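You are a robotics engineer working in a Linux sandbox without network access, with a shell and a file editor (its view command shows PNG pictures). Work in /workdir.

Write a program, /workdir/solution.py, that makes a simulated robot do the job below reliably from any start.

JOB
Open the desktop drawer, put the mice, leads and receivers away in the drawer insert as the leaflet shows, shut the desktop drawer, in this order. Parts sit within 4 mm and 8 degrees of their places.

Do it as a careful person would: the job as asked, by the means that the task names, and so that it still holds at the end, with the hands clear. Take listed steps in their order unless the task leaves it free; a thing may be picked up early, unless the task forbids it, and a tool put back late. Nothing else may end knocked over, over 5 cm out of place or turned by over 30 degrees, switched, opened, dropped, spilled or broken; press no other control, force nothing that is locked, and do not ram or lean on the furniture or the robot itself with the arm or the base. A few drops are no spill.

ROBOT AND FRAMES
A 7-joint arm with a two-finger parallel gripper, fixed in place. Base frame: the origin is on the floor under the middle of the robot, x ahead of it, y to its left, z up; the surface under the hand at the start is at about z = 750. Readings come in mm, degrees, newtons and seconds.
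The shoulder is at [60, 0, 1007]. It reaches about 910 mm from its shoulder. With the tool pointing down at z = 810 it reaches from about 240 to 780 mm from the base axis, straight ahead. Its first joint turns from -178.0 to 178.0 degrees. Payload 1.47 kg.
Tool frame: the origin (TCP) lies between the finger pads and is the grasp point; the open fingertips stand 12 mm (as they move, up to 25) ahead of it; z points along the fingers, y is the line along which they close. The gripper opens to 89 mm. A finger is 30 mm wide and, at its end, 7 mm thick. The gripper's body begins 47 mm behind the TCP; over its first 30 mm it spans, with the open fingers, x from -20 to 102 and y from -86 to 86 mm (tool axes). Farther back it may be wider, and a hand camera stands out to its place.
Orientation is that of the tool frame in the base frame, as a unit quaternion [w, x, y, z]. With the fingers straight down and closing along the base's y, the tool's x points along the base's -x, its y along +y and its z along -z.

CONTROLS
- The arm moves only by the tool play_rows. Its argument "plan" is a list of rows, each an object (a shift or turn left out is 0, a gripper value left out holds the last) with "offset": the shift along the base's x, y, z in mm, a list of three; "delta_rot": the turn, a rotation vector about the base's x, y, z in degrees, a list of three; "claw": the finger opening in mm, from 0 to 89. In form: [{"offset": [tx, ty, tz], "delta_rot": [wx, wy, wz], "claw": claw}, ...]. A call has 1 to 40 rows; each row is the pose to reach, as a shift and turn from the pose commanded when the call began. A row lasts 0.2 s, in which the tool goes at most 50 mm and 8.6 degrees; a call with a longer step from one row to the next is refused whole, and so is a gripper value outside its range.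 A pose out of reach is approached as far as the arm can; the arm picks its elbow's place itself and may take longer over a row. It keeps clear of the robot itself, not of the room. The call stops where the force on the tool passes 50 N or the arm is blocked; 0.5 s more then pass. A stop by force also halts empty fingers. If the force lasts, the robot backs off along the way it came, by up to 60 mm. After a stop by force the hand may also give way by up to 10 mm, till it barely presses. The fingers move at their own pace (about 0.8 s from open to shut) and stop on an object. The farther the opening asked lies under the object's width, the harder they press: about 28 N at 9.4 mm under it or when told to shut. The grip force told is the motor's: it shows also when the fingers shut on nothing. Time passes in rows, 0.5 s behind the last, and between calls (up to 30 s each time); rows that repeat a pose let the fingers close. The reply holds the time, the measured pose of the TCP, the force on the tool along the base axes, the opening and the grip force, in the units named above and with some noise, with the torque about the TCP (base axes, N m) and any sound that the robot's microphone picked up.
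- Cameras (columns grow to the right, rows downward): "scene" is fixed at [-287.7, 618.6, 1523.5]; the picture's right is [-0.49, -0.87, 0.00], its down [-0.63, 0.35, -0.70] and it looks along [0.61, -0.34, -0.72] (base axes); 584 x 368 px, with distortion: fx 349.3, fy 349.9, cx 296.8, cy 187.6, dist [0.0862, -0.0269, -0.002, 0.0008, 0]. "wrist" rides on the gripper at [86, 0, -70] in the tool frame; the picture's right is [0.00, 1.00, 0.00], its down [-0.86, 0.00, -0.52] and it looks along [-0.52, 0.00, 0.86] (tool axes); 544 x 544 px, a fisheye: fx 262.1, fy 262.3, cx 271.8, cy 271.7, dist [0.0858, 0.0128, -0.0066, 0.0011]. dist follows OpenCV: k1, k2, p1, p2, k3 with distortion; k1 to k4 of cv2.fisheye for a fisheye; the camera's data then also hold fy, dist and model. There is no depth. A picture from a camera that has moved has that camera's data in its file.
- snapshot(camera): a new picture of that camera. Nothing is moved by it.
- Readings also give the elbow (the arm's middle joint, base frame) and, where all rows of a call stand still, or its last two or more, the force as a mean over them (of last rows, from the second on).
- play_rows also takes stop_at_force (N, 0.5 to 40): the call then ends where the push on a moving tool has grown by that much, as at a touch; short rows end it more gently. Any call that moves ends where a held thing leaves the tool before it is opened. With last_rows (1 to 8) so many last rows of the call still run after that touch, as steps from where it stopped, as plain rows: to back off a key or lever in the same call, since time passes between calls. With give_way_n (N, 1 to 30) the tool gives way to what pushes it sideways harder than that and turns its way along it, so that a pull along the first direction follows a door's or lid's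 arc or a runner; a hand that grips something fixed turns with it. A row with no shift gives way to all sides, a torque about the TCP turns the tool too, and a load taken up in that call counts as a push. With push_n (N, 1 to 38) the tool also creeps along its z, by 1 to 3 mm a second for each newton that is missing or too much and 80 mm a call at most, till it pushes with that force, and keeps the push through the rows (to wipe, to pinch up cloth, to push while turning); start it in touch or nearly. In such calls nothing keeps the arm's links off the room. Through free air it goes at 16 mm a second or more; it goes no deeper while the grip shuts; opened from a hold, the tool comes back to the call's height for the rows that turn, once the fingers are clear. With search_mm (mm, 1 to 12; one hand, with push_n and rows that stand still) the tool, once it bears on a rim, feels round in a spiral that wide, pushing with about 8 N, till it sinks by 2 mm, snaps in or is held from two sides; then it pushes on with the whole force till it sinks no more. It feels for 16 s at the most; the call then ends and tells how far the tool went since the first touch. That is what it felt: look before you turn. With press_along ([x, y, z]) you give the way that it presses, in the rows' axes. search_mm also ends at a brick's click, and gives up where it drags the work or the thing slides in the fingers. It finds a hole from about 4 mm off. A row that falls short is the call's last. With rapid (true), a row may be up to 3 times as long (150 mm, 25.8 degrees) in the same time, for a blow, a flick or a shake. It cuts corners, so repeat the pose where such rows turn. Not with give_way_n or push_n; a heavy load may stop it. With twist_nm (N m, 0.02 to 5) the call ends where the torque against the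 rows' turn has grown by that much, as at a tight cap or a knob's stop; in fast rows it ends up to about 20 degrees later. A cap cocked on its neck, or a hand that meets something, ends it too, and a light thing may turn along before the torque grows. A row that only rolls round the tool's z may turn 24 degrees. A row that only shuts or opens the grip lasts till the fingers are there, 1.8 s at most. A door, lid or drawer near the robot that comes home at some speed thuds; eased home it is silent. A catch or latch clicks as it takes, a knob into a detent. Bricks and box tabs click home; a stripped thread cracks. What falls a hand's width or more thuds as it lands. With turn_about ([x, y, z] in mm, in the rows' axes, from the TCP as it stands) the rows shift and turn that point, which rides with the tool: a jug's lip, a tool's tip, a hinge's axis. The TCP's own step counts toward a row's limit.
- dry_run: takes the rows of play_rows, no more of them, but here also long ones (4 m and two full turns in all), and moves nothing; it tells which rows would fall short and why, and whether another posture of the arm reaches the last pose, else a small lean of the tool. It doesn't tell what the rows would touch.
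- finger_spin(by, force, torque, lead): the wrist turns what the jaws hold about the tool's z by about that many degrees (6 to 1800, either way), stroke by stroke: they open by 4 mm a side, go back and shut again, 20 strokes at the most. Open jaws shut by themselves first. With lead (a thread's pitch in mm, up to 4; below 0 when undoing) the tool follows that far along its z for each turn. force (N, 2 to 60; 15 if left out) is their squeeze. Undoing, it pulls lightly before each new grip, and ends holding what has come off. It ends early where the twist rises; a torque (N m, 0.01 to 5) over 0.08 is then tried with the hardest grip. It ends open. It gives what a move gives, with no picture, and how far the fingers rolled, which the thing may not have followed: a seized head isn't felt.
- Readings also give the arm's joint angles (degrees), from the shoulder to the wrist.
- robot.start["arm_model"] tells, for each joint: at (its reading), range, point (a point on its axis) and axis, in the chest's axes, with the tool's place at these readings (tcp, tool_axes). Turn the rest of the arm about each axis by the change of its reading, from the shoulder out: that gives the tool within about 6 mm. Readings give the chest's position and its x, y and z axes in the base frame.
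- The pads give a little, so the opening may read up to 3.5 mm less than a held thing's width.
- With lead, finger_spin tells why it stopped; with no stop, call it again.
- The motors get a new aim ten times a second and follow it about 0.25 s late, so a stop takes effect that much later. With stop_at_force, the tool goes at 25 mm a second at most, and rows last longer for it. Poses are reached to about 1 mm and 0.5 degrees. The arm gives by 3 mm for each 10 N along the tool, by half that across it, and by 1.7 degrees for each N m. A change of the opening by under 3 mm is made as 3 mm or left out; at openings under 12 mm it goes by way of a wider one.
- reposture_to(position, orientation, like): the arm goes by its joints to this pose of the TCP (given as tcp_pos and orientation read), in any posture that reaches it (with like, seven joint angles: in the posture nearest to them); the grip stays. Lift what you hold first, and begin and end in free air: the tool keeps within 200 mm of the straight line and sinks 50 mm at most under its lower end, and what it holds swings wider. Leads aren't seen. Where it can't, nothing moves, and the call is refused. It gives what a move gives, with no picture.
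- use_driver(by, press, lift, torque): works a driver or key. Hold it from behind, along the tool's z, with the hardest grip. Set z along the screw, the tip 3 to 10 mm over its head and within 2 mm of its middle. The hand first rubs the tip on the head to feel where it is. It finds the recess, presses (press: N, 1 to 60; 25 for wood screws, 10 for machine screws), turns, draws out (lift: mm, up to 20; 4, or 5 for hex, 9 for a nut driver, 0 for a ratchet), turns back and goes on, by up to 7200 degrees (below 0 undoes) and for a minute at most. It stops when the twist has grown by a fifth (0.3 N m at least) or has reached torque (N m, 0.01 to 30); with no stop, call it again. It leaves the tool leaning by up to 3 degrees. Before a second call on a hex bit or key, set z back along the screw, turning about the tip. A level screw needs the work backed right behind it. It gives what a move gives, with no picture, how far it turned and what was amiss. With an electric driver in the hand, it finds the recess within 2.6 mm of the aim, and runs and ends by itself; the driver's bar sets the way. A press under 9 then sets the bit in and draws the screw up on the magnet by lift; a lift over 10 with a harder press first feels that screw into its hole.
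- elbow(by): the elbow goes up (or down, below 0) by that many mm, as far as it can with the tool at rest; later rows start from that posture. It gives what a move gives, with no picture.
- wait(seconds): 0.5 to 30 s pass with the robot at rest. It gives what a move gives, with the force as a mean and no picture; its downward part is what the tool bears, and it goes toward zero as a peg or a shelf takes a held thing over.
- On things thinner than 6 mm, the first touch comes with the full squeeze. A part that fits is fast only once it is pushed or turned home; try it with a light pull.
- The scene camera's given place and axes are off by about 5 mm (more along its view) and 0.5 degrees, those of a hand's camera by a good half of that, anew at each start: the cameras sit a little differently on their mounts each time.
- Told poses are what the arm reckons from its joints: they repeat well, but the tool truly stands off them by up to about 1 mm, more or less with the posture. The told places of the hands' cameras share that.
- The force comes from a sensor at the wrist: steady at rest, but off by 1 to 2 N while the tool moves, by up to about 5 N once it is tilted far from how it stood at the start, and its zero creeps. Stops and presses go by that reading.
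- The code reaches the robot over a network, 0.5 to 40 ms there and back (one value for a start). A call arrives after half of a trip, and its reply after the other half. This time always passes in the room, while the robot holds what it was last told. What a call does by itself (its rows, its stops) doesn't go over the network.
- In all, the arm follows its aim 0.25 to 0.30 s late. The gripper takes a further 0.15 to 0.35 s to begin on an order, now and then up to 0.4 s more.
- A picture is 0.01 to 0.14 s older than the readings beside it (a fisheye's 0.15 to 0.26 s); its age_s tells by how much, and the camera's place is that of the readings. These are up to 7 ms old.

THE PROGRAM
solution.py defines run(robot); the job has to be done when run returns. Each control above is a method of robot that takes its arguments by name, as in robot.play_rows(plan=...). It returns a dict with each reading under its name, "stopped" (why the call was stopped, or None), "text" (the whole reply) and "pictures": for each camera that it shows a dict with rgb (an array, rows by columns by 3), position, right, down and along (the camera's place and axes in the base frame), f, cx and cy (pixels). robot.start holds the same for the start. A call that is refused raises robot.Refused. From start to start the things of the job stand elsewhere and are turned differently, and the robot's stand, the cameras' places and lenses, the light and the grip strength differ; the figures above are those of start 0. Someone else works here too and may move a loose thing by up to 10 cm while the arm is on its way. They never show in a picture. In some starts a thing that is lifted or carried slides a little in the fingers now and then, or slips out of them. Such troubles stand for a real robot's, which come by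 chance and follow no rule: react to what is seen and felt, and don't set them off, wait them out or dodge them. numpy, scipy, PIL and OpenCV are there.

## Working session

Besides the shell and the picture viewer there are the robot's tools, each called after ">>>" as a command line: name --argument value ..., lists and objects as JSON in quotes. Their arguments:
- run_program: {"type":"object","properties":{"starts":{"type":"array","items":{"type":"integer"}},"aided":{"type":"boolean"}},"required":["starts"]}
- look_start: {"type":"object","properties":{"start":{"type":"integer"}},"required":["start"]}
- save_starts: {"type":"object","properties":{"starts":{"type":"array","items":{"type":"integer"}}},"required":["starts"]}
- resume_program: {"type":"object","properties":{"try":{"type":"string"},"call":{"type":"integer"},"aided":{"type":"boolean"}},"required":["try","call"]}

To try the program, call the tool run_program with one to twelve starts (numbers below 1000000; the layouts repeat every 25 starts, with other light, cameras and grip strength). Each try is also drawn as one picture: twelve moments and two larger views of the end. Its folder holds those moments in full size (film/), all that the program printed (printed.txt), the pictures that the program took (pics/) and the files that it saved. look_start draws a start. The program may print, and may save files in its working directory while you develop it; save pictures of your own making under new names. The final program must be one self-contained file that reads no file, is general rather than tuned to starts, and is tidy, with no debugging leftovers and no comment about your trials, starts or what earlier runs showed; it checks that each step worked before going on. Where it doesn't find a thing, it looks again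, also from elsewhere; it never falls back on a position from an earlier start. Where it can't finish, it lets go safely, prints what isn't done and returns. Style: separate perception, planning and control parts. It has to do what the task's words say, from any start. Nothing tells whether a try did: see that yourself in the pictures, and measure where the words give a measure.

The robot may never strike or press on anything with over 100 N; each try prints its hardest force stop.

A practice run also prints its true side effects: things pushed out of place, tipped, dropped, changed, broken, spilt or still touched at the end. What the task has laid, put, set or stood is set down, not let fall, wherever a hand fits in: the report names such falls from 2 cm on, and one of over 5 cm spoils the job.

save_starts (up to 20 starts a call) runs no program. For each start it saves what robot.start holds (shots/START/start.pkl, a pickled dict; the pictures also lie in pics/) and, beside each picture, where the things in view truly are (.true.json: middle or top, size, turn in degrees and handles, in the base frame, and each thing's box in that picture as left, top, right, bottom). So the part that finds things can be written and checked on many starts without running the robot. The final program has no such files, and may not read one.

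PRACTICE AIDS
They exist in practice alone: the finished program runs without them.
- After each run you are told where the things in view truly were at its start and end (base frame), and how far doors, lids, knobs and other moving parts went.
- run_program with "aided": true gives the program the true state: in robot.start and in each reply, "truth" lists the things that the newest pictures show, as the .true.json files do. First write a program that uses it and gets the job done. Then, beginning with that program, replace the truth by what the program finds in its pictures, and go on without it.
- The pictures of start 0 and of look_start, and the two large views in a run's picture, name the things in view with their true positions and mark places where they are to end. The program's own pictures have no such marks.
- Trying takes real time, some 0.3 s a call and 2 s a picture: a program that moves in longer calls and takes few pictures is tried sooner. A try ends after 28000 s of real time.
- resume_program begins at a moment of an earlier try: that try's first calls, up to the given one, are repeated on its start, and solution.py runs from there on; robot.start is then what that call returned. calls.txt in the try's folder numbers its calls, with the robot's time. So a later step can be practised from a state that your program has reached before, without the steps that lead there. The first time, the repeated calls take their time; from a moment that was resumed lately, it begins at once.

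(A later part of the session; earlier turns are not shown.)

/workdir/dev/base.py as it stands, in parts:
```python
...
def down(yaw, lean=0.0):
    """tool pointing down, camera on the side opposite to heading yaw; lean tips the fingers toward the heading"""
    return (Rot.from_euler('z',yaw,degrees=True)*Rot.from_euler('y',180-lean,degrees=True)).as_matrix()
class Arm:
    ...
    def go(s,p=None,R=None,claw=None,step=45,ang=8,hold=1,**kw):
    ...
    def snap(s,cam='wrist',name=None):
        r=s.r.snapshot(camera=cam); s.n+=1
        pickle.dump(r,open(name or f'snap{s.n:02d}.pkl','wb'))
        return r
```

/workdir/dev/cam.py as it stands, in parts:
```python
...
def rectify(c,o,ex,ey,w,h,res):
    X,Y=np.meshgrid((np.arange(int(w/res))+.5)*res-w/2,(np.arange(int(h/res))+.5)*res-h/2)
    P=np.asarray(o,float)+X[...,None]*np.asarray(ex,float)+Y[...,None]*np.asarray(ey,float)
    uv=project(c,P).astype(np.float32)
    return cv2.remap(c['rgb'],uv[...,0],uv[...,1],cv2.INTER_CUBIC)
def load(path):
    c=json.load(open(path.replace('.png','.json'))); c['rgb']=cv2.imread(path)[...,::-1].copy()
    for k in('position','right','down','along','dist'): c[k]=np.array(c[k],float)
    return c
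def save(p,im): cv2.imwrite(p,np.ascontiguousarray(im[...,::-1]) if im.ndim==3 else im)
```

View /workdir/v/a.png

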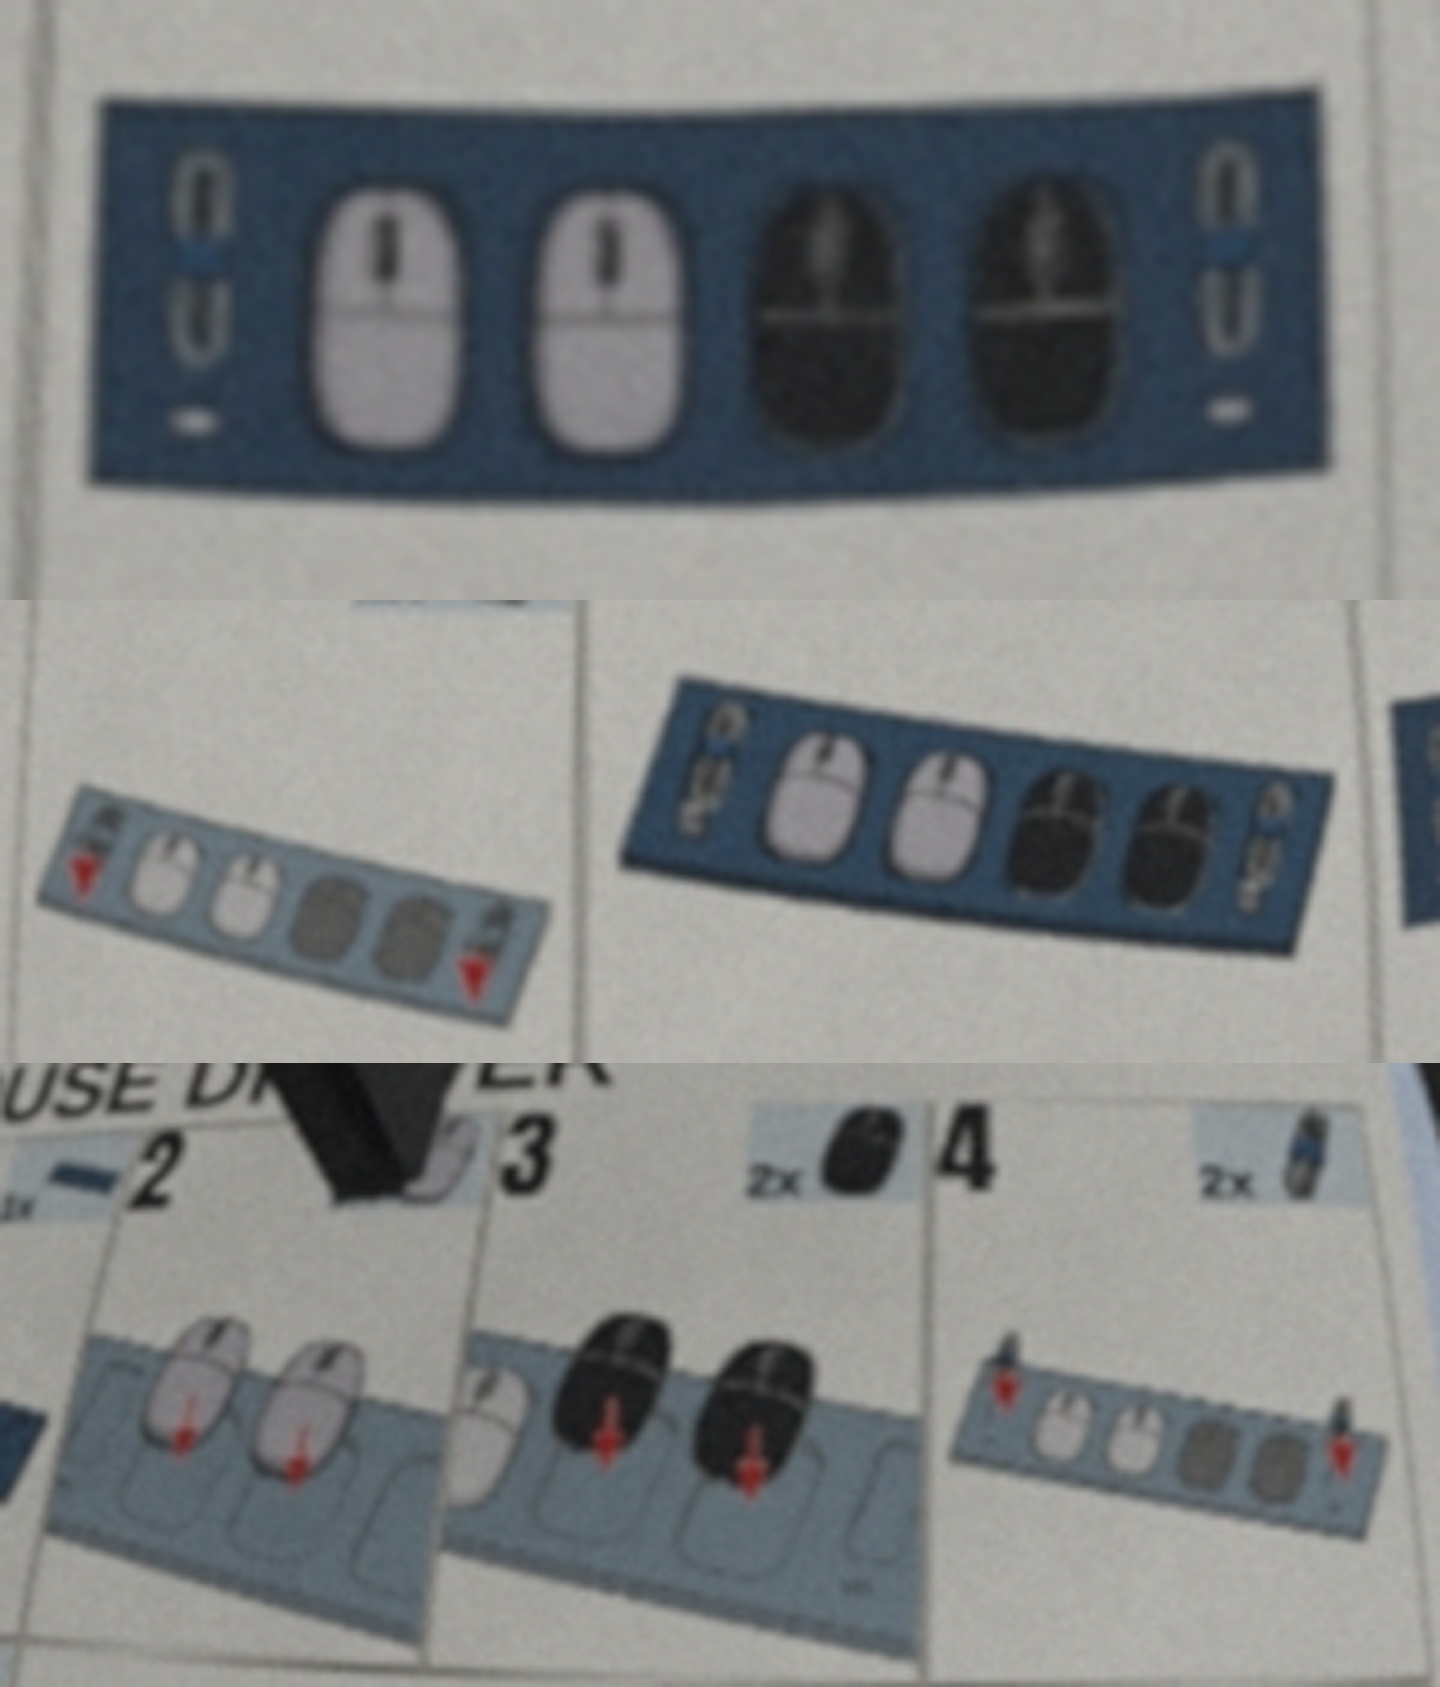

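```bash
cd /workdir; python3 - <<'E'
import sys; sys.path.insert(0,'dev')
from cam import *
import glob
fs=sorted(glob.glob('runs/004_start2/pics/*wrist.png'))[1:]
cs=[load(f) for f in fs]
# plane sweep for the drawer front
def ncc(a,b):
    a=cv2.cvtColor(a,cv2.COLOR_RGB2GRAY).astype('f4');b=cv2.cvtColor(b,cv2.COLOR_RGB2GRAY).astype('f4')
    a=a-cv2.GaussianBlur(a,(0,0),6);b=b-cv2.GaussianBlur(b,(0,0),6)
    return (a*b).sum()/np.sqrt((a*a).sum()*(b*b).sum())
out=[]
for A in (57,60,63):
  for i in (5,7):
    im=rectify(cs[i],[673-A,-80,795],[0,-1,0],[0,0,-1],560,130,0.4)
    for U in range(-260,261,20): cv2.line(im,(int((U+280)/.4),0),(int((U+280)/.4),10 if U%100 else 25),(255,255,0),1)
    for z in range(740,861,10): cv2.line(im,(0,int((860-z)/.4)),(15 if z%50 else 40,int((860-z)/.4)),(255,255,0),1)
    if A==60: out.append(im)
for i in (8,7,5):
    im=rectify(cs[i],[673-80,-80,805],[0,-1,0],[-1,0,0],560,100,0.4)
    for U in range(-260,261,20): cv2.line(im,(int((U+280)/.4),0),(int((U+280)/.4),10 if U%100 else 25),(255,255,0),1)
    for a in range(30,131,10): cv2.line(im,(0,int((a-30)/.4)),(15 if a%50 else 40,int((a-30)/.4)),(255,255,0),1)
    out.append(im)
save('v/a.png',np.vstack(out))
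E
```

```text
(no output)
```

View /workdir/v/a.png

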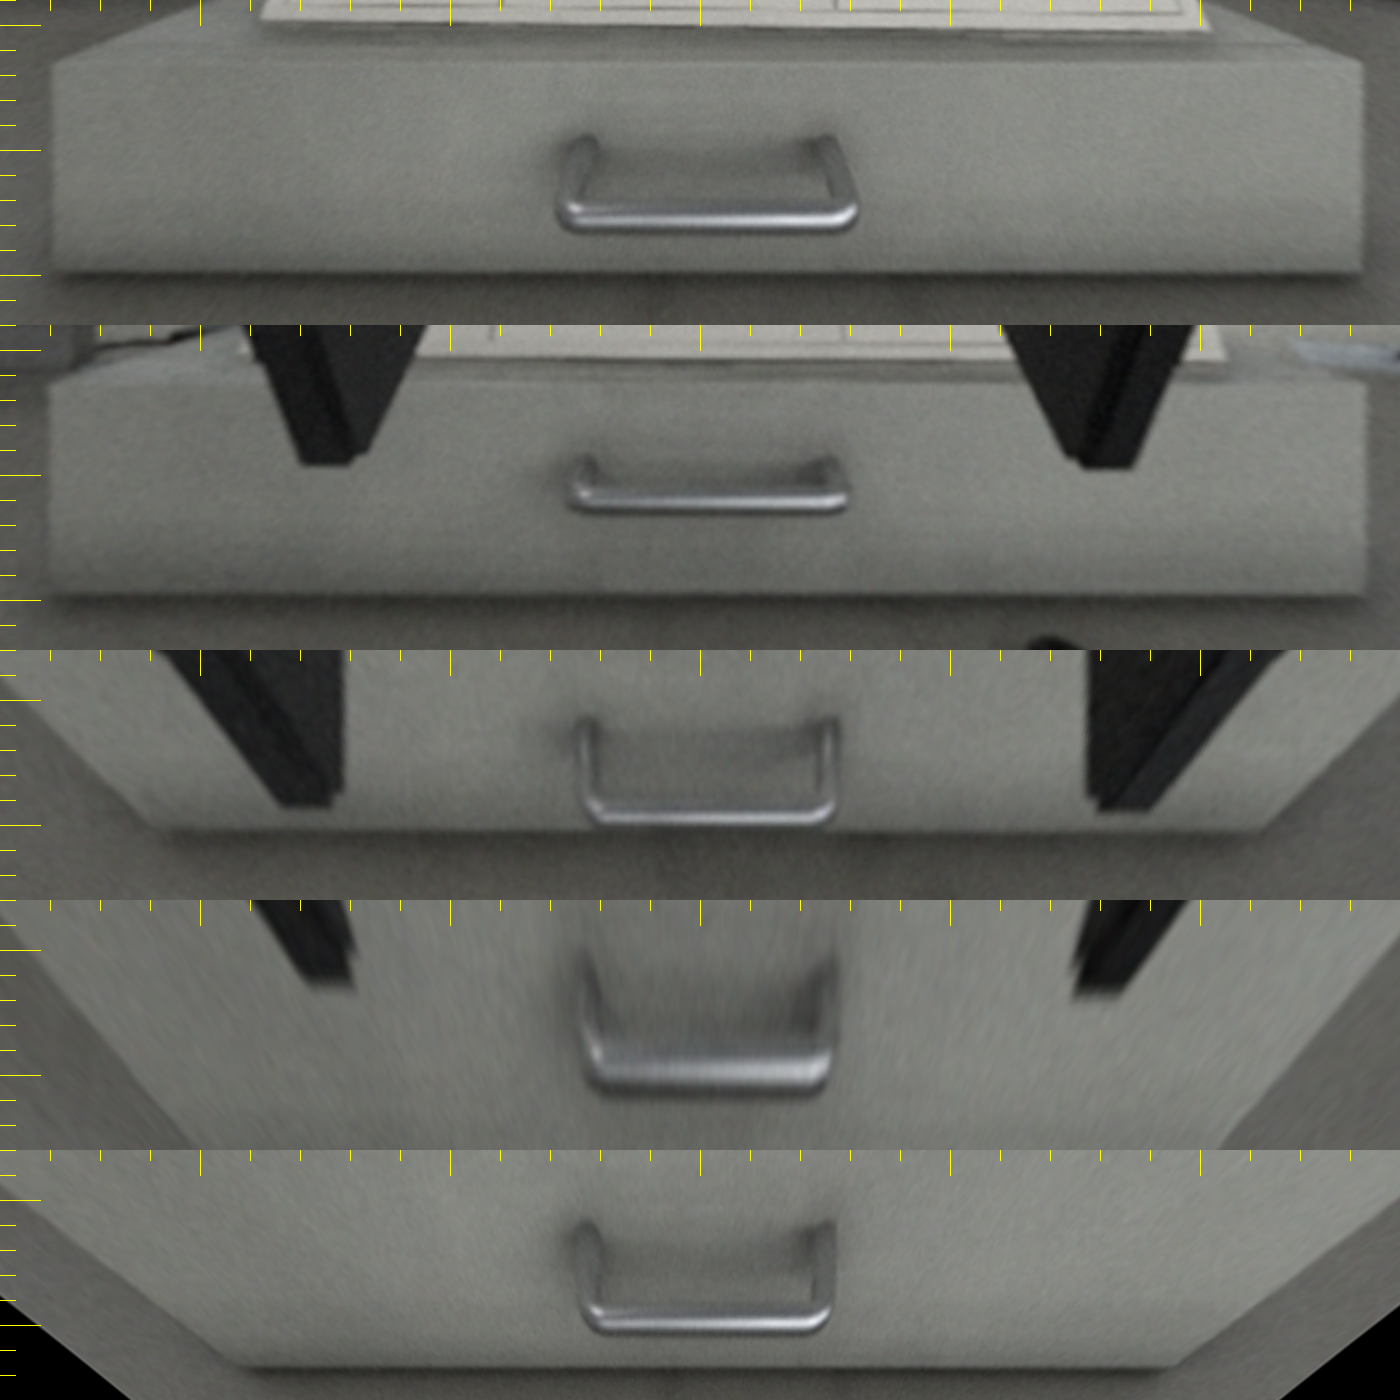

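```bash
cd /workdir; cat > dev/ex2.py <<'E'
def tip(w): return 12+np.sqrt(55**2-(w/2-9.03)**2)-42.04
def run(robot):
    A=Arm(robot)
    T=robot.start['truth']
    dr=[t for t in T if t['name']=='desktop drawer'][0]
    a=np.array(dr['axis'],float);a/=np.linalg.norm(a);u=np.array([-a[1],a[0],0]);c=np.array(dr['centre'],float);c[2]=0
    W=lambda U,Aa,z:c+u*U+a*Aa+np.array([0,0,z])
    hy=np.degrees(np.arctan2(-a[1],-a[0]))
    def move(xy,yaw,w,tipz,to,toyaw):
        z=750+tipz+tip(w)
        A.go([*xy,900],down(yaw),claw=89); A.snap()
        A.go([*xy,830],claw=w+24,hold=3); A.snap()
        A.go([*xy,z],step=20); A.snap()
        A.go(claw=w-12,hold=4); print(A.last['grasp_force'])
        A.go([*xy,900]); A.snap()
        A.go([*to[:2],900],down(toyaw))
        A.go([*to[:2],z+8]); A.go([*to[:2],z-4],step=3,stop_at_force=3)
        A.go(claw=w+20,hold=4)
        A.go([*to[:2],900]); A.snap()
    A.go([400,50,950],down(60))
    move([510,-20],32+90,56,10,W(370,180,0),90)
    move([500,113],100-90+180,26,5,W(-400,170,0),170)
    lean=25; z=-np.sin(np.radians(lean))*a-np.cos(np.radians(lean))*np.array([0,0,1.]); x=u*1.0; R=np.stack([x,np.cross(z,x),z],1)
    bar=W(0,97,805); g=bar-z*10
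    A.go(g-z*100,R,claw=36,hold=3); A.snap()
    A.go(g,step=15); A.snap()
    A.go(claw=0,hold=4); A.snap(); print(A.last['text'])
    A.go(g+a*150,step=10); print(A.last['text'])
    A.go(g+a*175,step=4,stop_at_force=10); print(A.last['text'])
    A.go(claw=36,hold=4)
    A.go(A.p-z*100); A.snap()
    A.go(W(0,170,1000),down(hy),claw=89); A.snap(); A.snap('scene')
    for U in (-200,-100,0,100,200):
        A.go(W(U,140,900),down(hy)); A.snap()
    A.go(W(0,200,950),down(hy))
E
cat dev/base.py dev/ex2.py > solution.py
```

```text
(no output)
```

>>> run_program --starts '[22]' --aided true

```text
start 22: the program ran to its end; ended at 60 s after 56 calls; force stops 0; side effects: none; picture: runs/005_start22/film.png
truly, at the start (base frame, mm): desktop drawer middle [673.0, 20.0, 780.0], slid to 0.0 (shut 0.0, open 165.0); white travel mouse middle [312.0, 84.0, 766.0], turned -76.0 degrees; white travel mouse middle [639.0, 454.0, 766.0], turned -123.0 degrees; black travel mouse middle [510.0, -20.0, 766.0], turned 32.0 degrees; black travel mouse middle [347.0, -348.0, 766.0], turned -24.0 degrees; tied lead middle [500.0, 113.0, 758.0], turned 100.0 degrees; white receiver middle [383.0, 330.0, 775.0], turned -110.0 degrees; tied lead middle [334.0, -34.0, 758.0], turned 94.0 degrees; white receiver middle [367.0, 289.0, 775.0], turned -110.0 degrees; leaflet middle [736.0, 33.0, 971.0], turned -90.0 degrees; receiver stand middle [375.0, 310.0, 760.0], turned -110.0 degrees
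truly, at the end (base frame, mm): desktop drawer middle [673.0, 20.0, 780.0], slid to 0.0 (shut 0.0, open 165.0); white travel mouse middle [312.0, 84.0, 766.0], turned -76.0 degrees; white travel mouse middle [639.0, 454.0, 766.0], turned -123.0 degrees; black travel mouse middle [510.0, -20.0, 766.0], turned 32.0 degrees; black travel mouse middle [347.0, -348.0, 766.0], turned -24.0 degrees; tied lead middle [500.0, 113.0, 758.0], turned 100.0 degrees; white receiver middle [383.0, 330.0, 775.0], turned -110.0 degrees; tied lead middle [334.0, -34.0, 758.0], turned 94.0 degrees; white receiver middle [367.0, 289.0, 775.0], turned -110.0 degrees
truly, parts that move: desktop drawer slides from 0 (shut) to 165 (open) mm: 0 at the start, 0 to 0 on the way, 0 at the end
0, -292.1, 967.1]
joints allow a turn about the tool's z of: [290.0, -60.0]
chest position: [-0.1, -0.1, 1007.1]
chest axes: [[1.0, 0.0, 0.0], [0.0, 1.0, 0.0], [0.0, 0.0, 1.0]]
go [421.8  20.  814.1] -> [326.2, -157.1, 1035.9] None F [0.2, 0.2, -0.4] w 0.0 j [54.4, -101.4, -38.8, 146.5, -61.0, 103.5, -119.5] []
t: 42.1
tcp_pos: [326.2, -157.1, 1035.9]
orientation: [0.202, 0.304, 0.928, 0.071]
force: [0.2, 0.2, -0.4]
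torque: [-0.03, 0.0, -0.02]
gripper_width: 0.0
grasp_force: 22.7
joint angles: [54.4, -101.4, -38.8, 146.5, -61.0, 103.5, -119.5]
elbow: [-85.1, -259.0, 989.0]
joints allow a turn about the tool's z of: [360.0, -60.0]
chest position: [-0.1, -0.1, 1007.1]
chest axes: [[1.0, 0.0, 0.0], [0.0, 1.0, 0.0], [0.0, 0.0, 1.0]]
go [396.8  20.  814.1] -> [301.0, -156.6, 1036.3] None F [0.1, 0.0, -0.4] w 0.0 j [47.9, -101.8, -37.1, 148.6, -56.6, 102.6, -122.7] []
t: 44.3
tcp_pos: [301.0, -156.6, 1036.3]
orientation: [0.202, 0.304, 0.928, 0.07]
force: [0.1, 0.0, -0.4]
torque: [-0.01, -0.02, -0.01]
gripper_width: 0.0
grasp_force: 22.8
joint angles: [47.9, -101.8, -37.1, 148.6, -56.6, 102.6, -122.7]
elbow: [-114.1, -241.1, 988.0]
joints allow a turn about the tool's z of: [360.0, -60.0]
chest position: [-0.1, -0.1, 1007.1]
chest axes: [[1.0, 0.0, 0.0], [0.0, 1.0, 0.0], [0.0, 0.0, 1.0]]
go [396.8  20.  814.1] -> [301.0, -156.6, 1036.3] None F [0.2, 0.1, -0.3] w 36.0 j [48.0, -101.8, -37.1, 148.6, -56.6, 102.6, -122.7] []
go [354.5  20.  904.7] -> [258.2, -156.3, 1126.9] None F [0.2, 0.0, -0.2] w 36.0 j [48.6, -92.3, -24.4, 135.0, -44.3, 109.1, -123.7] []
go [ 503.   20. 1000.] -> [407.4, -157.4, 1222.1] None F [-0.1, -0.2, 0.1] w 88.9 j [50.1, -23.9, -51.8, 85.3, -19.3, 108.7, -59.2] []
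go [533. 220. 900.] -> [436.8, 43.6, 1121.3] None F [0.0, 0.0, -0.1] w 88.9 j [51.8, -23.7, -34.7, 109.9, -13.1, 89.6, -34.2] []
go [533. 120. 900.] -> [436.6, -57.5, 1122.1] None F [-0.1, 0.0, -0.1] w 88.9 j [48.9, -27.5, -42.8, 109.1, -18.0, 91.3, -44.7] []
go [533.  20. 900.] -> [436.4, -157.6, 1122.1] None F [-0.1, -0.1, -0.1] w 88.9 j [48.2, -26.7, -54.0, 104.0, -20.8, 92.0, -57.1] []
go [533. -80. 900.] -> [436.8, -257.2, 1121.5] None F [0.0, -0.1, -0.2] w 88.9 j [54.8, -21.5, -73.1, 94.7, -20.2, 91.5, -71.3] []
go [ 533. -180.  900.] -> [436.8, -356.9, 1121.9] None F [0.0, -0.1, -0.5] w 88.9 j [78.1, -27.0, -99.7, 78.4, -26.3, 95.7, -79.3] []
go [473.  20. 950.] -> [376.8, -156.7, 1171.9] None F [0.0, 0.0, 0.1] w 88.9 j [36.3, -32.0, -40.8, 102.6, -20.5, 101.5, -58.0] []
```

```bash
cd /workdir; head -30 runs/005_start22/printed.txt
```

```text
go [400.  50. 950.] -> [400.0, 49.5, 949.2] None F [0.1, -0.1, -0.1] w 88.9 j [103.2, -86.6, -58.1, 136.0, -63.6, 108.7, -175.3] []
go [510. -20. 900.] -> [413.9, 41.1, 944.2] None F [0.0, 0.0, 0.1] w 88.9 j [127.1, -115.7, -42.9, 131.9, -79.5, 141.4, -175.2] []
go [510. -20. 830.] -> [413.1, 42.2, 938.9] None F [0.0, 0.0, 0.0] w 79.9 j [126.0, -115.8, -44.2, 132.6, -79.8, 140.4, -175.5] []
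go [510.  -20.  781.6] -> [411.4, 43.6, 931.9] None F [0.0, 0.0, 0.1] w 79.9 j [124.7, -115.6, -46.1, 133.3, -79.8, 139.2, -175.1] []
go [510.  -20.  781.6] -> [411.4, 43.6, 931.9] None F [0.0, 0.0, 0.2] w 43.9 j [124.7, -115.6, -46.1, 133.3, -79.8, 139.2, -175.1] []
0.0
go [510. -20. 900.] -> [411.5, 43.4, 1051.0] None F [0.0, 0.1, 0.0] w 43.9 j [130.6, -96.1, -36.7, 116.9, -65.6, 139.8, -171.5] []
go [ 493. -350.  900.] -> [403.6, -119.1, 1050.1] None F [0.0, 0.2, -0.2] w 43.9 j [121.5, -105.1, -24.3, 113.7, -73.4, 155.9, -175.5] []
go [ 493.  -350.   789.6] -> [403.5, -119.0, 1046.8] None F [-0.2, 0.0, -0.1] w 43.9 j [121.3, -105.6, -24.6, 114.3, -73.7, 155.9, -175.7] []
go [ 493.  -350.   777.6] -> [403.6, -119.0, 1046.9] None F [0.0, 0.0, -0.1] w 43.9 j [121.3, -105.6, -24.6, 114.2, -73.7, 155.9, -175.7] []
go [ 493.  -350.   777.6] -> [403.5, -119.0, 1046.9] None F [-0.1, -0.1, 0.0] w 76.0 j [121.3, -105.6, -24.6, 114.2, -73.7, 155.9, -175.7] []
go [ 493. -350.  900.] -> [403.6, -119.1, 1119.6] None F [0.0, 0.1, 0.0] w 76.0 j [123.1, -92.3, -22.6, 101.2, -69.5, 156.3, -175.6] []
go [500. 113. 900.] -> [403.9, -64.1, 1119.3] None F [0.0, -0.1, -0.1] w 88.9 j [131.4, -92.9, -21.7, 103.1, -66.2, 156.6, -175.1] []
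go [500. 113. 830.] -> [404.0, -63.5, 1049.7] None F [-0.1, 0.1, -0.1] w 50.0 j [129.8, -105.7, -23.6, 115.6, -70.1, 156.2, -175.3] []
go [500.  113.  779.8] -> [404.0, -63.5, 1049.8] None F [-0.1, 0.1, 0.0] w 50.0 j [129.8, -105.7, -23.6, 115.6, -70.1, 156.2, -175.3] []
go [500.  113.  779.8] -> [404.0, -63.5, 1049.8] None F [-0.1, 0.0, 0.0] w 14.0 j [129.8, -105.7, -23.6, 115.6, -70.1, 156.2, -175.3] []
0.0
go [500. 113. 900.] -> [404.6, -63.8, 1122.2] None F [-0.3, -0.1, 0.3] w 14.0 j [131.3, -92.3, -21.8, 102.5, -66.2, 156.4, -175.4] []
go [503. 420. 900.] -> [407.3, 242.9, 1122.5] None F [0.2, -0.1, 0.1] w 14.0 j [157.9, -74.4, -45.5, 94.2, -64.9, 130.9, -135.2] []
go [503.  420.  787.8] -> [406.4, 243.5, 1010.0] None F [0.1, 0.1, 0.0] w 14.0 j [151.6, -89.0, -51.9, 112.9, -71.6, 124.2, -132.7] []
go [503.  420.  775.8] -> [407.2, 242.7, 997.8] None F [0.0, 0.2, 0.0] w 14.0 j [150.6, -90.2, -53.0, 114.5, -72.5, 123.3, -132.9] []
go [503.  420.  775.8] -> [407.2, 242.7, 997.9] None F [0.0, 0.1, 0.0] w 46.1 j [150.6, -90.2, -53.0, 114.5, -72.5, 123.3, -132.9] []
go [503. 420. 900.] -> [407.0, 243.0, 1122.3] None F [0.0, 0.0, -0.2] w 46.1 j [157.8, -74.4, -45.6, 94.3, -64.8, 130.7, -135.3] []
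go [529.5  20.  904.7] -> [433.1, -157.0, 1126.6] None F [-0.1, 0.1, -0.3] w 36.0 j [105.4, -100.4, -23.0, 119.3, -83.0, 133.8, -107.7] []
go [571.8  20.  814.1] -> [475.4, -156.8, 1036.1] None F [0.0, 0.1, -0.3] w 36.0 j [91.6, -105.3, -42.4, 128.7, -87.4, 115.8, -112.2] []
go [571.8  20.  814.1] -> [475.4, -156.8, 1036.2] None F [-0.1, 0.1, -0.3] w 0.0 j [91.6, -105.3, -42.3, 128.7, -87.4, 115.9, -112.2] []
t: 38.4
tcp_pos: [475.4, -156.8, 1036.2]
orientation: [0.201, 0.304, 0.929, 0.072]
force: [-0.1, 0.1, -0.3]
```

```bash
cd /workdir; cat > dev/base.py <<'E'
import numpy as np, cv2, pickle, time
from scipy.spatial.transform import Rotation as Rot

def q2R(q): return Rot.from_quat([q[1],q[2],q[3],q[0]]).as_matrix()
def R2q(R):
    q=Rot.from_matrix(R).as_quat(); return [float(q[3]),float(q[0]),float(q[1]),float(q[2])]
def down(yaw, lean=0.0):
    return (Rot.from_euler('z',yaw,degrees=True)*Rot.from_euler('y',180-lean,degrees=True)).as_matrix()
def wrap(a): return (a+180)%360-180
def tip(w): return 12+np.sqrt(55**2-(w/2-9.03)**2)-42.04
SH=np.array([60,0,1007.])
def like(p,R,sign=None):
    w=np.asarray(p)-R[:,2]*246.8-SH
    h=np.arctan2(w[1],w[0]); e=np.array([np.cos(h),np.sin(h),0])
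    lean=np.arctan2(R[:,2]@e,-R[2,2])
    r=np.hypot(w[0],w[1])-76*np.cos(lean); z=w[2]-76*np.sin(lean)
    L1,L2=297.7,351.2; d=min(np.hypot(r,z),L1+L2-1)
    a1=np.arccos((L1*L1+d*d-L2*L2)/(2*L1*d)); a2=np.arccos((L1*L1+L2*L2-d*d)/(2*L1*L2))
    j2=90-np.degrees(np.arctan2(z,r)+a1)-10.16; j4=np.degrees(a2)-22.91
    j6=j4-j2-np.degrees(lean)
    yaw=np.degrees(np.arctan2(-R[1,0],-R[0,0]))
    j7=wrap(np.degrees(h)-yaw+180)
    return [float(v) for v in (np.degrees(h),j2,0,j4,0,j6,np.clip(j7,-160,160))]
class Arm:
    def __init__(s,robot):
        s.r=robot; s.last=robot.start
        s.p=np.array(robot.start['tcp_pos'],float); s.R=q2R(robot.start['orientation']); s.n=0
    def rep(s,tag,p):
        print(tag,np.round(p,1),'->',s.last['tcp_pos'],s.last['stopped'],'F',s.last['force'],'w',s.last['gripper_width'],'j',s.last['joint angles'],'t',s.last['t'])
    def jump(s,p,R):
        lk=like(p,R); print('like',np.round(lk))
        s.last=s.r.reposture_to(position=[float(v) for v in p],orientation=R2q(R),like=lk)
        s.p=np.array(p,float); s.R=R; s.rep('jump',p)
        if np.linalg.norm(s.p-s.last['tcp_pos'])>3: raise RuntimeError(s.last['text'])
    def go(s,p=None,R=None,claw=None,step=45,ang=8,hold=1,**kw):
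        p=s.p if p is None else np.array(p,float); R=s.R if R is None else R
        d=p-s.p; rv=Rot.from_matrix(R@s.R.T).as_rotvec(degrees=True)
        n=max(1,int(np.ceil(max(np.linalg.norm(d)/step,np.linalg.norm(rv)/ang))))
        rows=[{'offset':(d*k/n).tolist(),'delta_rot':(rv*k/n).tolist()} for k in range(1,n+1)]
        if claw is not None: rows[0]['claw']=claw
        rows+= [dict(rows[-1]) for _ in range(hold)]
        s.last=s.r.play_rows(plan=rows,**kw)
        s.rep('go',p)
        if s.last['stopped']:
            print(s.last['text'])
            s.p=np.array(s.last['tcp_pos'],float); s.R=q2R(s.last['orientation'])
        else:
            s.p=p; s.R=R
            if np.linalg.norm(s.p-s.last['tcp_pos'])>8: raise RuntimeError(s.last['text'])
        return s.last
    def snap(s,cam='wrist',name=None):
        r=s.r.snapshot(camera=cam); s.n+=1
        pickle.dump(r,open(name or f'snap{s.n:02d}.pkl','wb'))
        return r
E
cat > dev/ex2.py <<'E'
def run(robot):
    A=Arm(robot)
    T=robot.start['truth']
    dr=[t for t in T if t['name']=='desktop drawer'][0]
    a=np.array(dr['axis'],float);a/=np.linalg.norm(a);u=np.array([-a[1],a[0],0]);c=np.array(dr['centre'],float);c[2]=0
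    W=lambda U,Aa,z:c+u*U+a*Aa+np.array([0,0,z])
    hy=np.degrees(np.arctan2(-a[1],-a[0]))
    def move(xy,yaw,w,tipz,to,toyaw):
        z=750+tipz+tip(w)
        A.jump([*xy,920],down(yaw)); print(A.last['text']); A.snap()
        A.go([*xy,830],claw=w+16,hold=3); A.snap()
        A.go([*xy,z],step=20); A.snap()
        A.go(claw=w-12,hold=4); print(A.last['grasp_force'])
        A.go([*xy,920]); A.snap()
        A.jump([*to[:2],920],down(toyaw))
        A.go([*to[:2],z+8]); A.go([*to[:2],z-4],step=3,stop_at_force=3)
        A.go(claw=w+20,hold=4)
        A.go([*to[:2],920]); A.snap()
    A.jump([400,50,950],down(60))
    print(robot.dry_run(plan=[{'offset':[500,0,0]}]))
    move([510,-20],32-90,56,10,W(370,200,0),90)
    move([500,113],100-90,26,5,W(-400,170,0),170)
    lean=25; z=-np.sin(np.radians(lean))*a-np.cos(np.radians(lean))*np.array([0,0,1.]); x=u*1.0; R=np.stack([x,np.cross(z,x),z],1)
    bar=W(0,97,805); g=bar-z*10
    A.jump(g-z*140,R)
    A.go(g-z*100,R,claw=36,hold=3); A.snap()
    A.go(g,step=15); A.snap()
    A.go(claw=0,hold=4); A.snap(); print(A.last['text'])
    A.go(g+a*150,step=10); print(A.last['text'])
    A.go(g+a*175,step=4,stop_at_force=10); print(A.last['text'])
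    A.go(claw=36,hold=4)
    A.go(A.p-z*100); A.snap()
    A.jump(W(0,170,1000),down(hy)); A.go(claw=89); A.snap(); A.snap('scene')
    for U in (-200,-100,0,100,200):
        A.jump(W(U,140,900),down(hy)); A.snap()
    A.jump(W(0,200,950),down(hy))
E
cat dev/base.py dev/ex2.py > solution.py
```

```text
(no output)
```

>>> run_program --starts '[22]' --aided true

```text
start 22: the program ran to its end; ended at 96 s after 59 calls; force stops 0; side effects: none; picture: runs/006_start22/film.png
truly, at the start (base frame, mm): desktop drawer middle [673.0, 20.0, 780.0], slid to 0.0 (shut 0.0, open 165.0); white travel mouse middle [312.0, 84.0, 766.0], turned -76.0 degrees; white travel mouse middle [639.0, 454.0, 766.0], turned -123.0 degrees; black travel mouse middle [510.0, -20.0, 766.0], turned 32.0 degrees; black travel mouse middle [347.0, -348.0, 766.0], turned -24.0 degrees; tied lead middle [500.0, 113.0, 758.0], turned 100.0 degrees; white receiver middle [383.0, 330.0, 775.0], turned -110.0 degrees; tied lead middle [334.0, -34.0, 758.0], turned 94.0 degrees; white receiver middle [367.0, 289.0, 775.0], turned -110.0 degrees; leaflet middle [736.0, 33.0, 971.0], turned -90.0 degrees; receiver stand middle [375.0, 310.0, 760.0], turned -110.0 degrees
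truly, at the end (base frame, mm): desktop drawer middle [508.0, 20.0, 780.0], slid to 165.0 (shut 0.0, open 165.0); white travel mouse middle [312.0, 84.0, 766.0], turned -76.0 degrees; white travel mouse middle [639.0, 454.0, 766.0], turned -123.0 degrees; black travel mouse middle [473.0, -349.0, 766.0], turned -179.0 degrees; black travel mouse middle [347.0, -348.0, 766.0], turned -24.0 degrees; tied lead middle [505.0, 420.0, 758.0], turned -100.0 degrees; white receiver middle [383.0, 330.0, 775.0], turned -110.0 degrees; tied lead middle [334.0, -34.0, 758.0], turned 94.0 degrees; white receiver middle [367.0, 289.0, 775.0], turned -110.0 degrees; drawer insert middle [542.0, 20.0, 769.0], turned -90.0 degrees; leaflet middle [736.0, 33.0, 971.0], turned -90.0 degrees; receiver stand middle [375.0, 310.0, 760.0], turned -110.0 degrees
truly, parts that move: desktop drawer slides from 0 (shut) to 165 (open) mm: 0 at the start, 0 to 165 on the way, 165 at the end
0.0]
chest position: [-0.1, -0.1, 1007.1]
chest axes: [[1.0, 0.0, 0.0], [0.0, 1.0, 0.0], [0.0, 0.0, 1.0]]
stopped in row 5: the force on the tool changed by as much as was asked; the commanded pose now lies on the row's line, as far along as the tool got
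t: 65.2
tcp_pos: [410.8, 20.0, 815.1]
orientation: [-0.154, 0.693, -0.687, 0.155]
force: [2.7, 0.5, -0.1]
torque: [-0.23, -0.05, -0.06]
gripper_width: 9.7
grasp_force: 28.2
joint angles: [-37.8, -13.2, 59.7, 163.1, 82.3, 1.6, 31.0]
elbow: [55.1, 61.3, 1298.1]
joints allow a turn about the tool's z of: [40.0, -320.0]
chest position: [-0.1, -0.1, 1007.1]
chest axes: [[1.0, 0.0, 0.0], [0.0, 1.0, 0.0], [0.0, 0.0, 1.0]]
stopped in row 5: the force on the tool changed by as much as was asked; the commanded pose now lies on the row's line, as far along as the tool got
go [410.8  20.  815.1] -> [411.1, 19.8, 814.1] None F [0.0, -0.1, -0.4] w 36.4 j [-38.1, -13.0, 59.7, 163.0, 82.0, 1.8, 31.6] t 67.3
go [368.5  20.  905.7] -> [368.3, 19.8, 904.3] None F [0.2, -0.1, -0.3] w 36.4 j [-29.8, -58.8, 43.5, 171.5, 55.1, 42.9, 57.9] t 68.6
like [   3.   -6.    0.   62.    0.   68. -160.]
jump [ 503.   20. 1000.] -> [503.0, 20.1, 999.6] None F [0.0, -0.1, -0.1] w 36.4 j [48.0, -8.6, -43.0, 118.4, -6.4, 68.0, -172.0] t 73.9
go [ 503.   20. 1000.] -> [502.9, 20.1, 999.6] None F [0.1, -0.1, -0.2] w 88.9 j [48.0, -8.6, -42.9, 118.4, -6.4, 68.0, -172.0] t 75.4
like [  25.   14.    0.   69.    0.   55. -155.]
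jump [533. 220. 900.] -> [532.6, 220.3, 899.9] None F [0.0, -0.3, -0.2] w 88.9 j [-0.7, 15.3, 27.8, 111.1, -8.8, 55.5, -148.6] t 77.6
like [  14.    8.    0.   61.    0.   53. -160.]
jump [533. 120. 900.] -> [533.3, 119.6, 900.7] None F [0.1, -0.2, -0.1] w 88.9 j [-44.2, 15.6, 61.7, 118.6, -16.6, 55.0, -153.6] t 79.2
like [   2.    5.    0.   58.    0.   52. -160.]
jump [533.  20. 900.] -> [532.7, 19.6, 899.9] None F [0.3, 0.0, 0.0] w 88.9 j [-56.5, 10.4, 60.8, 122.2, -11.2, 53.3, -169.4] t 80.4
like [-10.   6.   0.  59.   0.  53. 160.]
jump [533. -80. 900.] -> [533.0, -80.4, 900.3] None F [0.1, -0.4, -0.1] w 88.9 j [53.5, 15.1, -66.5, 120.3, 17.1, 54.9, 157.6] t 87.5
like [-21.  11.   0.  65.   0.  54. 159.]
jump [ 533. -180.  900.] -> [533.3, -179.9, 899.8] None F [0.2, -0.3, -0.1] w 88.9 j [19.9, 15.1, -43.5, 114.3, 12.5, 55.5, 150.0] t 88.9
like [   3.  -10.    0.   50.    0.   59. -160.]
jump [473.  20. 950.] -> [473.0, 20.3, 950.0] None F [0.2, 0.0, 0.2] w 88.9 j [48.5, -13.2, -43.3, 129.9, -10.4, 60.2, -168.7] t 95.9
```

```bash
cd /workdir; grep -v "^chest\|^elbow\|^joint angles" runs/006_start22/printed.txt | head -90 | cut -c1-260;  python3 - <<'E'
import cv2,glob,numpy as np,pickle
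fs=sorted(glob.glob('runs/006_start22/pics/*wrist.png'))[1:]
print(len(fs))
ims=[cv2.rotate(cv2.imread(f),cv2.ROTATE_180) for f in fs]
cv2.imwrite('v/a.png',np.vstack([np.hstack(ims[-6:][i*3:i*3+3]) for i in range(2)]))
print([t for t in pickle.load(open('runs/006_start22/snap15.pkl','rb'))['truth'] if 'drawer' in t['name']])
E
```

```text
like [  8. -24.   0.  37.   0.  61. 128.]
jump [400  50 950] -> [399.9, 49.8, 949.9] None F [-0.1, 0.0, 0.0] w 88.9 j [-82.3, -79.7, 59.5, 136.5, 60.2, 102.1, 75.2] t 5.3
{'stopped': None, 'text': 'would fall short: row 1 (row 1: the arm is stretched; short by 147.0 mm and 0.0 degrees; no clear posture reaches the last pose from here)', 'would fall short': 'row 1 (row 1: the arm is stretched; short by 147.0 mm and 0.0 degrees; 
like [  -3.   -1.    0.   54.    0.   55. -125.]
jump [510 -20 920] -> [510.2, -19.9, 919.9] None F [-0.1, 0.2, 0.0] w 88.9 j [-9.2, -0.5, 6.7, 125.6, -0.1, 55.0, -124.3] t 10.0
t: 10.0
tcp_pos: [510.2, -19.9, 919.9]
orientation: [0.0, 0.486, 0.874, -0.001]
force: [-0.1, 0.2, 0.0]
torque: [-0.04, -0.01, 0.0]
gripper_width: 88.9
grasp_force: 0.0
go [510. -20. 830.] -> [509.9, -20.1, 830.4] None F [-0.2, -0.1, 0.0] w 72.0 j [-8.9, 8.4, 6.5, 131.5, -1.7, 40.2, -123.1] t 11.6
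go [510.  -20.  781.6] -> [510.1, -19.9, 781.0] None F [0.0, 0.2, 0.0] w 72.0 j [-8.7, 15.1, 6.0, 132.8, -3.2, 32.3, -121.9] t 13.0
go [510.  -20.  781.6] -> [509.7, -20.0, 781.8] None F [0.1, -0.1, 0.6] w 56.2 j [-8.7, 15.0, 6.0, 132.8, -3.3, 32.4, -121.9] t 14.9
28.3
go [510. -20. 920.] -> [509.7, -20.0, 919.5] None F [-0.1, 0.0, -0.6] w 56.2 j [-9.4, -0.6, 6.9, 125.7, -0.1, 54.9, -124.3] t 16.5
like [-40.  16.   0.  75.   0.  59.  50.]
jump [ 473. -350.  920.] -> [472.7, -349.9, 920.1] None F [0.1, 0.0, -0.8] w 55.4 j [-36.1, 15.9, -4.8, 104.7, 1.7, 59.4, 48.2] t 20.6
go [ 473.  -350.   789.6] -> [472.5, -350.0, 789.3] None F [0.0, 0.0, -0.7] w 55.4 j [-38.4, 27.4, -2.1, 111.5, 1.6, 41.2, 48.3] t 22.0
go [ 473.  -350.   777.6] -> [472.6, -350.1, 787.2] stopped in row 3: the force on the tool changed by as much as was asked; the commanded pose now lies on the row's line, as far along as the tool got F [-0.2, 0.3, 0.3] w 55.4 j [-38.3, 27.7, -2.1, 111.4, 1.7,
t: 23.0
tcp_pos: [472.6, -350.1, 787.2]
orientation: [-0.001, 0.708, -0.706, -0.001]
force: [-0.2, 0.3, 0.3]
torque: [-0.01, 0.0, 0.0]
gripper_width: 55.4
grasp_force: 28.1
joints allow a turn about the tool's z of: [160.0, -260.0]
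stopped in row 3: the force on the tool changed by as much as was asked; the commanded pose now lies on the row's line, as far along as the tool got
go [ 472.6 -350.1  787.2] -> [472.6, -350.1, 787.2] None F [0.0, 0.0, 0.0] w 76.0 j [-38.3, 27.7, -2.1, 111.4, 1.7, 41.0, 48.3] t 25.0
go [ 473. -350.  920.] -> [473.2, -350.2, 920.0] None F [0.0, 0.1, 0.0] w 76.0 j [-37.2, 16.1, -3.4, 104.5, 1.2, 59.5, 48.7] t 26.3
like [  14.    0.    0.   55.    0.   55. -160.]
jump [500 113 920] -> [499.6, 113.9, 919.8] None F [-0.1, -0.1, 0.0] w 76.0 j [-0.8, 0.0, 15.3, 125.0, -0.1, 54.8, -175.5] t 31.4
t: 31.4
tcp_pos: [499.6, 113.9, 919.8]
orientation: [0.001, -0.088, 0.996, -0.001]
force: [-0.1, -0.1, 0.0]
torque: [0.01, -0.02, 0.0]
gripper_width: 76.0
grasp_force: 0.1
go [500. 113. 830.] -> [499.6, 113.8, 830.2] None F [-0.1, 0.1, -0.2] w 42.1 j [-0.3, 9.2, 14.9, 130.8, -3.8, 40.2, -172.8] t 33.0
go [500.  113.  779.8] -> [499.9, 113.6, 780.1] None F [-0.1, 0.1, -0.2] w 42.1 j [0.3, 16.1, 13.9, 132.0, -7.3, 32.4, -170.3] t 34.4
go [500.  113.  779.8] -> [499.9, 113.6, 780.1] None F [0.0, -0.1, -0.2] w 25.9 j [0.3, 16.1, 13.9, 132.0, -7.3, 32.4, -170.3] t 36.5
28.3
go [500. 113. 920.] -> [499.8, 113.3, 920.0] None F [0.0, -0.1, -0.6] w 25.9 j [-1.6, 0.1, 16.0, 125.0, -0.1, 54.8, -175.6] t 38.2
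like [43. 30.  0. 95.  0. 66. 53.]
jump [503. 420. 920.] -> [503.3, 420.0, 920.2] None F [0.0, 0.0, -0.3] w 25.9 j [42.6, 29.6, 1.0, 84.5, -0.4, 65.9, 53.5] t 43.4
go [503.  420.  787.8] -> [503.3, 420.0, 787.4] None F [0.0, -0.2, -0.5] w 25.9 j [42.5, 39.1, 1.1, 92.0, -0.7, 48.8, 53.7] t 44.7
go [503.  420.  775.8] -> [503.5, 420.3, 779.9] stopped in row 5: the force on the tool changed by as much as was asked; the commanded pose now lies on the row's line, as far along as the tool got F [-0.2, -0.4, 0.6] w 25.9 j [42.5, 40.0, 1.1, 92.0, -0.7, 48.1
t: 46.2
tcp_pos: [503.5, 420.3, 779.9]
orientation: [-0.001, 0.996, -0.086, -0.002]
force: [-0.2, -0.4, 0.6]
torque: [0.02, 0.05, 0.01]
gripper_width: 25.9
grasp_force: 27.5
joints allow a turn about the tool's z of: [150.0, -260.0]
stopped in row 5: the force on the tool changed by as much as was asked; the commanded pose now lies on the row's line, as far along as the tool got
go [503.5 420.3 779.9] -> [503.5, 420.4, 779.9] None F [0.1, -0.2, 0.0] w 46.1 j [42.5, 40.0, 1.1, 92.0, -0.7, 48.1, 53.7] t 48.4
go [503. 420. 920.] -> [502.8, 420.2, 920.5] None F [0.1, -0.1, 0.0] w 46.1 j [42.3, 29.5, 1.5, 84.5, -0.6, 66.0, 53.6] t 50.0
like [  3. -15.   0.  33.   0.  23.  93.]
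jump [512.6  20.  940.9] -> [513.1, 19.8, 940.8] None F [0.0, 0.2, -0.2] w 46.1 j [-76.0, -55.1, 70.2, 140.8, 71.7, 55.8, 44.2] t 53.2
go [529.5  20.  904.7] -> [529.5, 20.5, 904.4] None F [0.0, 0.0, -0.3] w 36.0 j [-81.4, -53.4, 79.0, 139.6, 77.4, 51.0, 41.4] t 54.6
go [571.8  20.  814.1] -> [572.0, 19.9, 813.4] None F [0.0, 0.0, -0.5] w 36.0 j [-98.9, -55.7, 100.9, 131.9, 92.9, 44.0, 33.3] t 56.8
go [571.8  20.  814.1] -> [574.3, 19.9, 815.4] None F [4.4, -0.7, 1.1] w 10.1 j [-99.0, -55.7, 100.8, 131.7, 93.0, 43.9, 32.7] t 58.9
t: 58.9
tcp_pos: [574.3, 19.9, 815.4]
orientation: [-0.155, 0.692, -0.688, 0.154]
force: [4.4, -0.7, 1.1]
mean force: [3.58, -0.54, 0.89]
torque: [-0.17, -0.01, 0.22]
gripper_width: 10.1
grasp_force: 28.1
joints allow a turn about the tool's z of: [140.0, -210.0]
go [421.8  20.  814.1] -> [422.5, 20.0, 815.1] None F [2.5, -0.4, 2.3] w 9.7 j [-52.8, -16.2, 73.6, 160.5, 84.9, 5.8, 29.3] t 63.2
t: 63.2
tcp_pos: [422.5, 20.0, 815.1]
orientation: [-0.153, 0.693, -0.687, 0.155]
force: [2.5, -0.4, 2.3]
torque: [-0.17, -0.11, 0.26]
gripper_width: 9.7
grasp_force: 27.4
joints allow a turn about the tool's z of: [0.0, -320.0]
go [396.8  20.  814.1] -> [410.8, 20.0, 815.1] stopped in row 5: the force on the tool changed by as much as was asked; the commanded pose now lies on the row's line, as far along as the tool got F [2.7, 0.5, -0.1] w 9.7 j [-37.8, -13.2, 59.7, 163.1, 82.3, 1.6
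t: 65.2
tcp_pos: [410.8, 20.0, 815.1]
orientation: [-0.154, 0.693, -0.687, 0.155]
force: [2.7, 0.5, -0.1]
torque: [-0.23, -0.05, -0.06]
20
[{'name': 'desktop drawer', 'centre': [508.0, 20.0, 780.0], 'handles': [[416.0, 20.0, 805.0]], 'moves': 'slides', 'axis': [-1.0, 0.0, 0.0], 'now': 165.0, 'shut_open': [0.0, 165.0]}, {'name': 'drawer insert', 'centre': [542.0, 20.0, 769.0], 'size': [477.0, 152.0, 15.0], 'yaw': -90.0, 'tilt': 0, 'foot_top_z': [762.0, 777.0]}]
```

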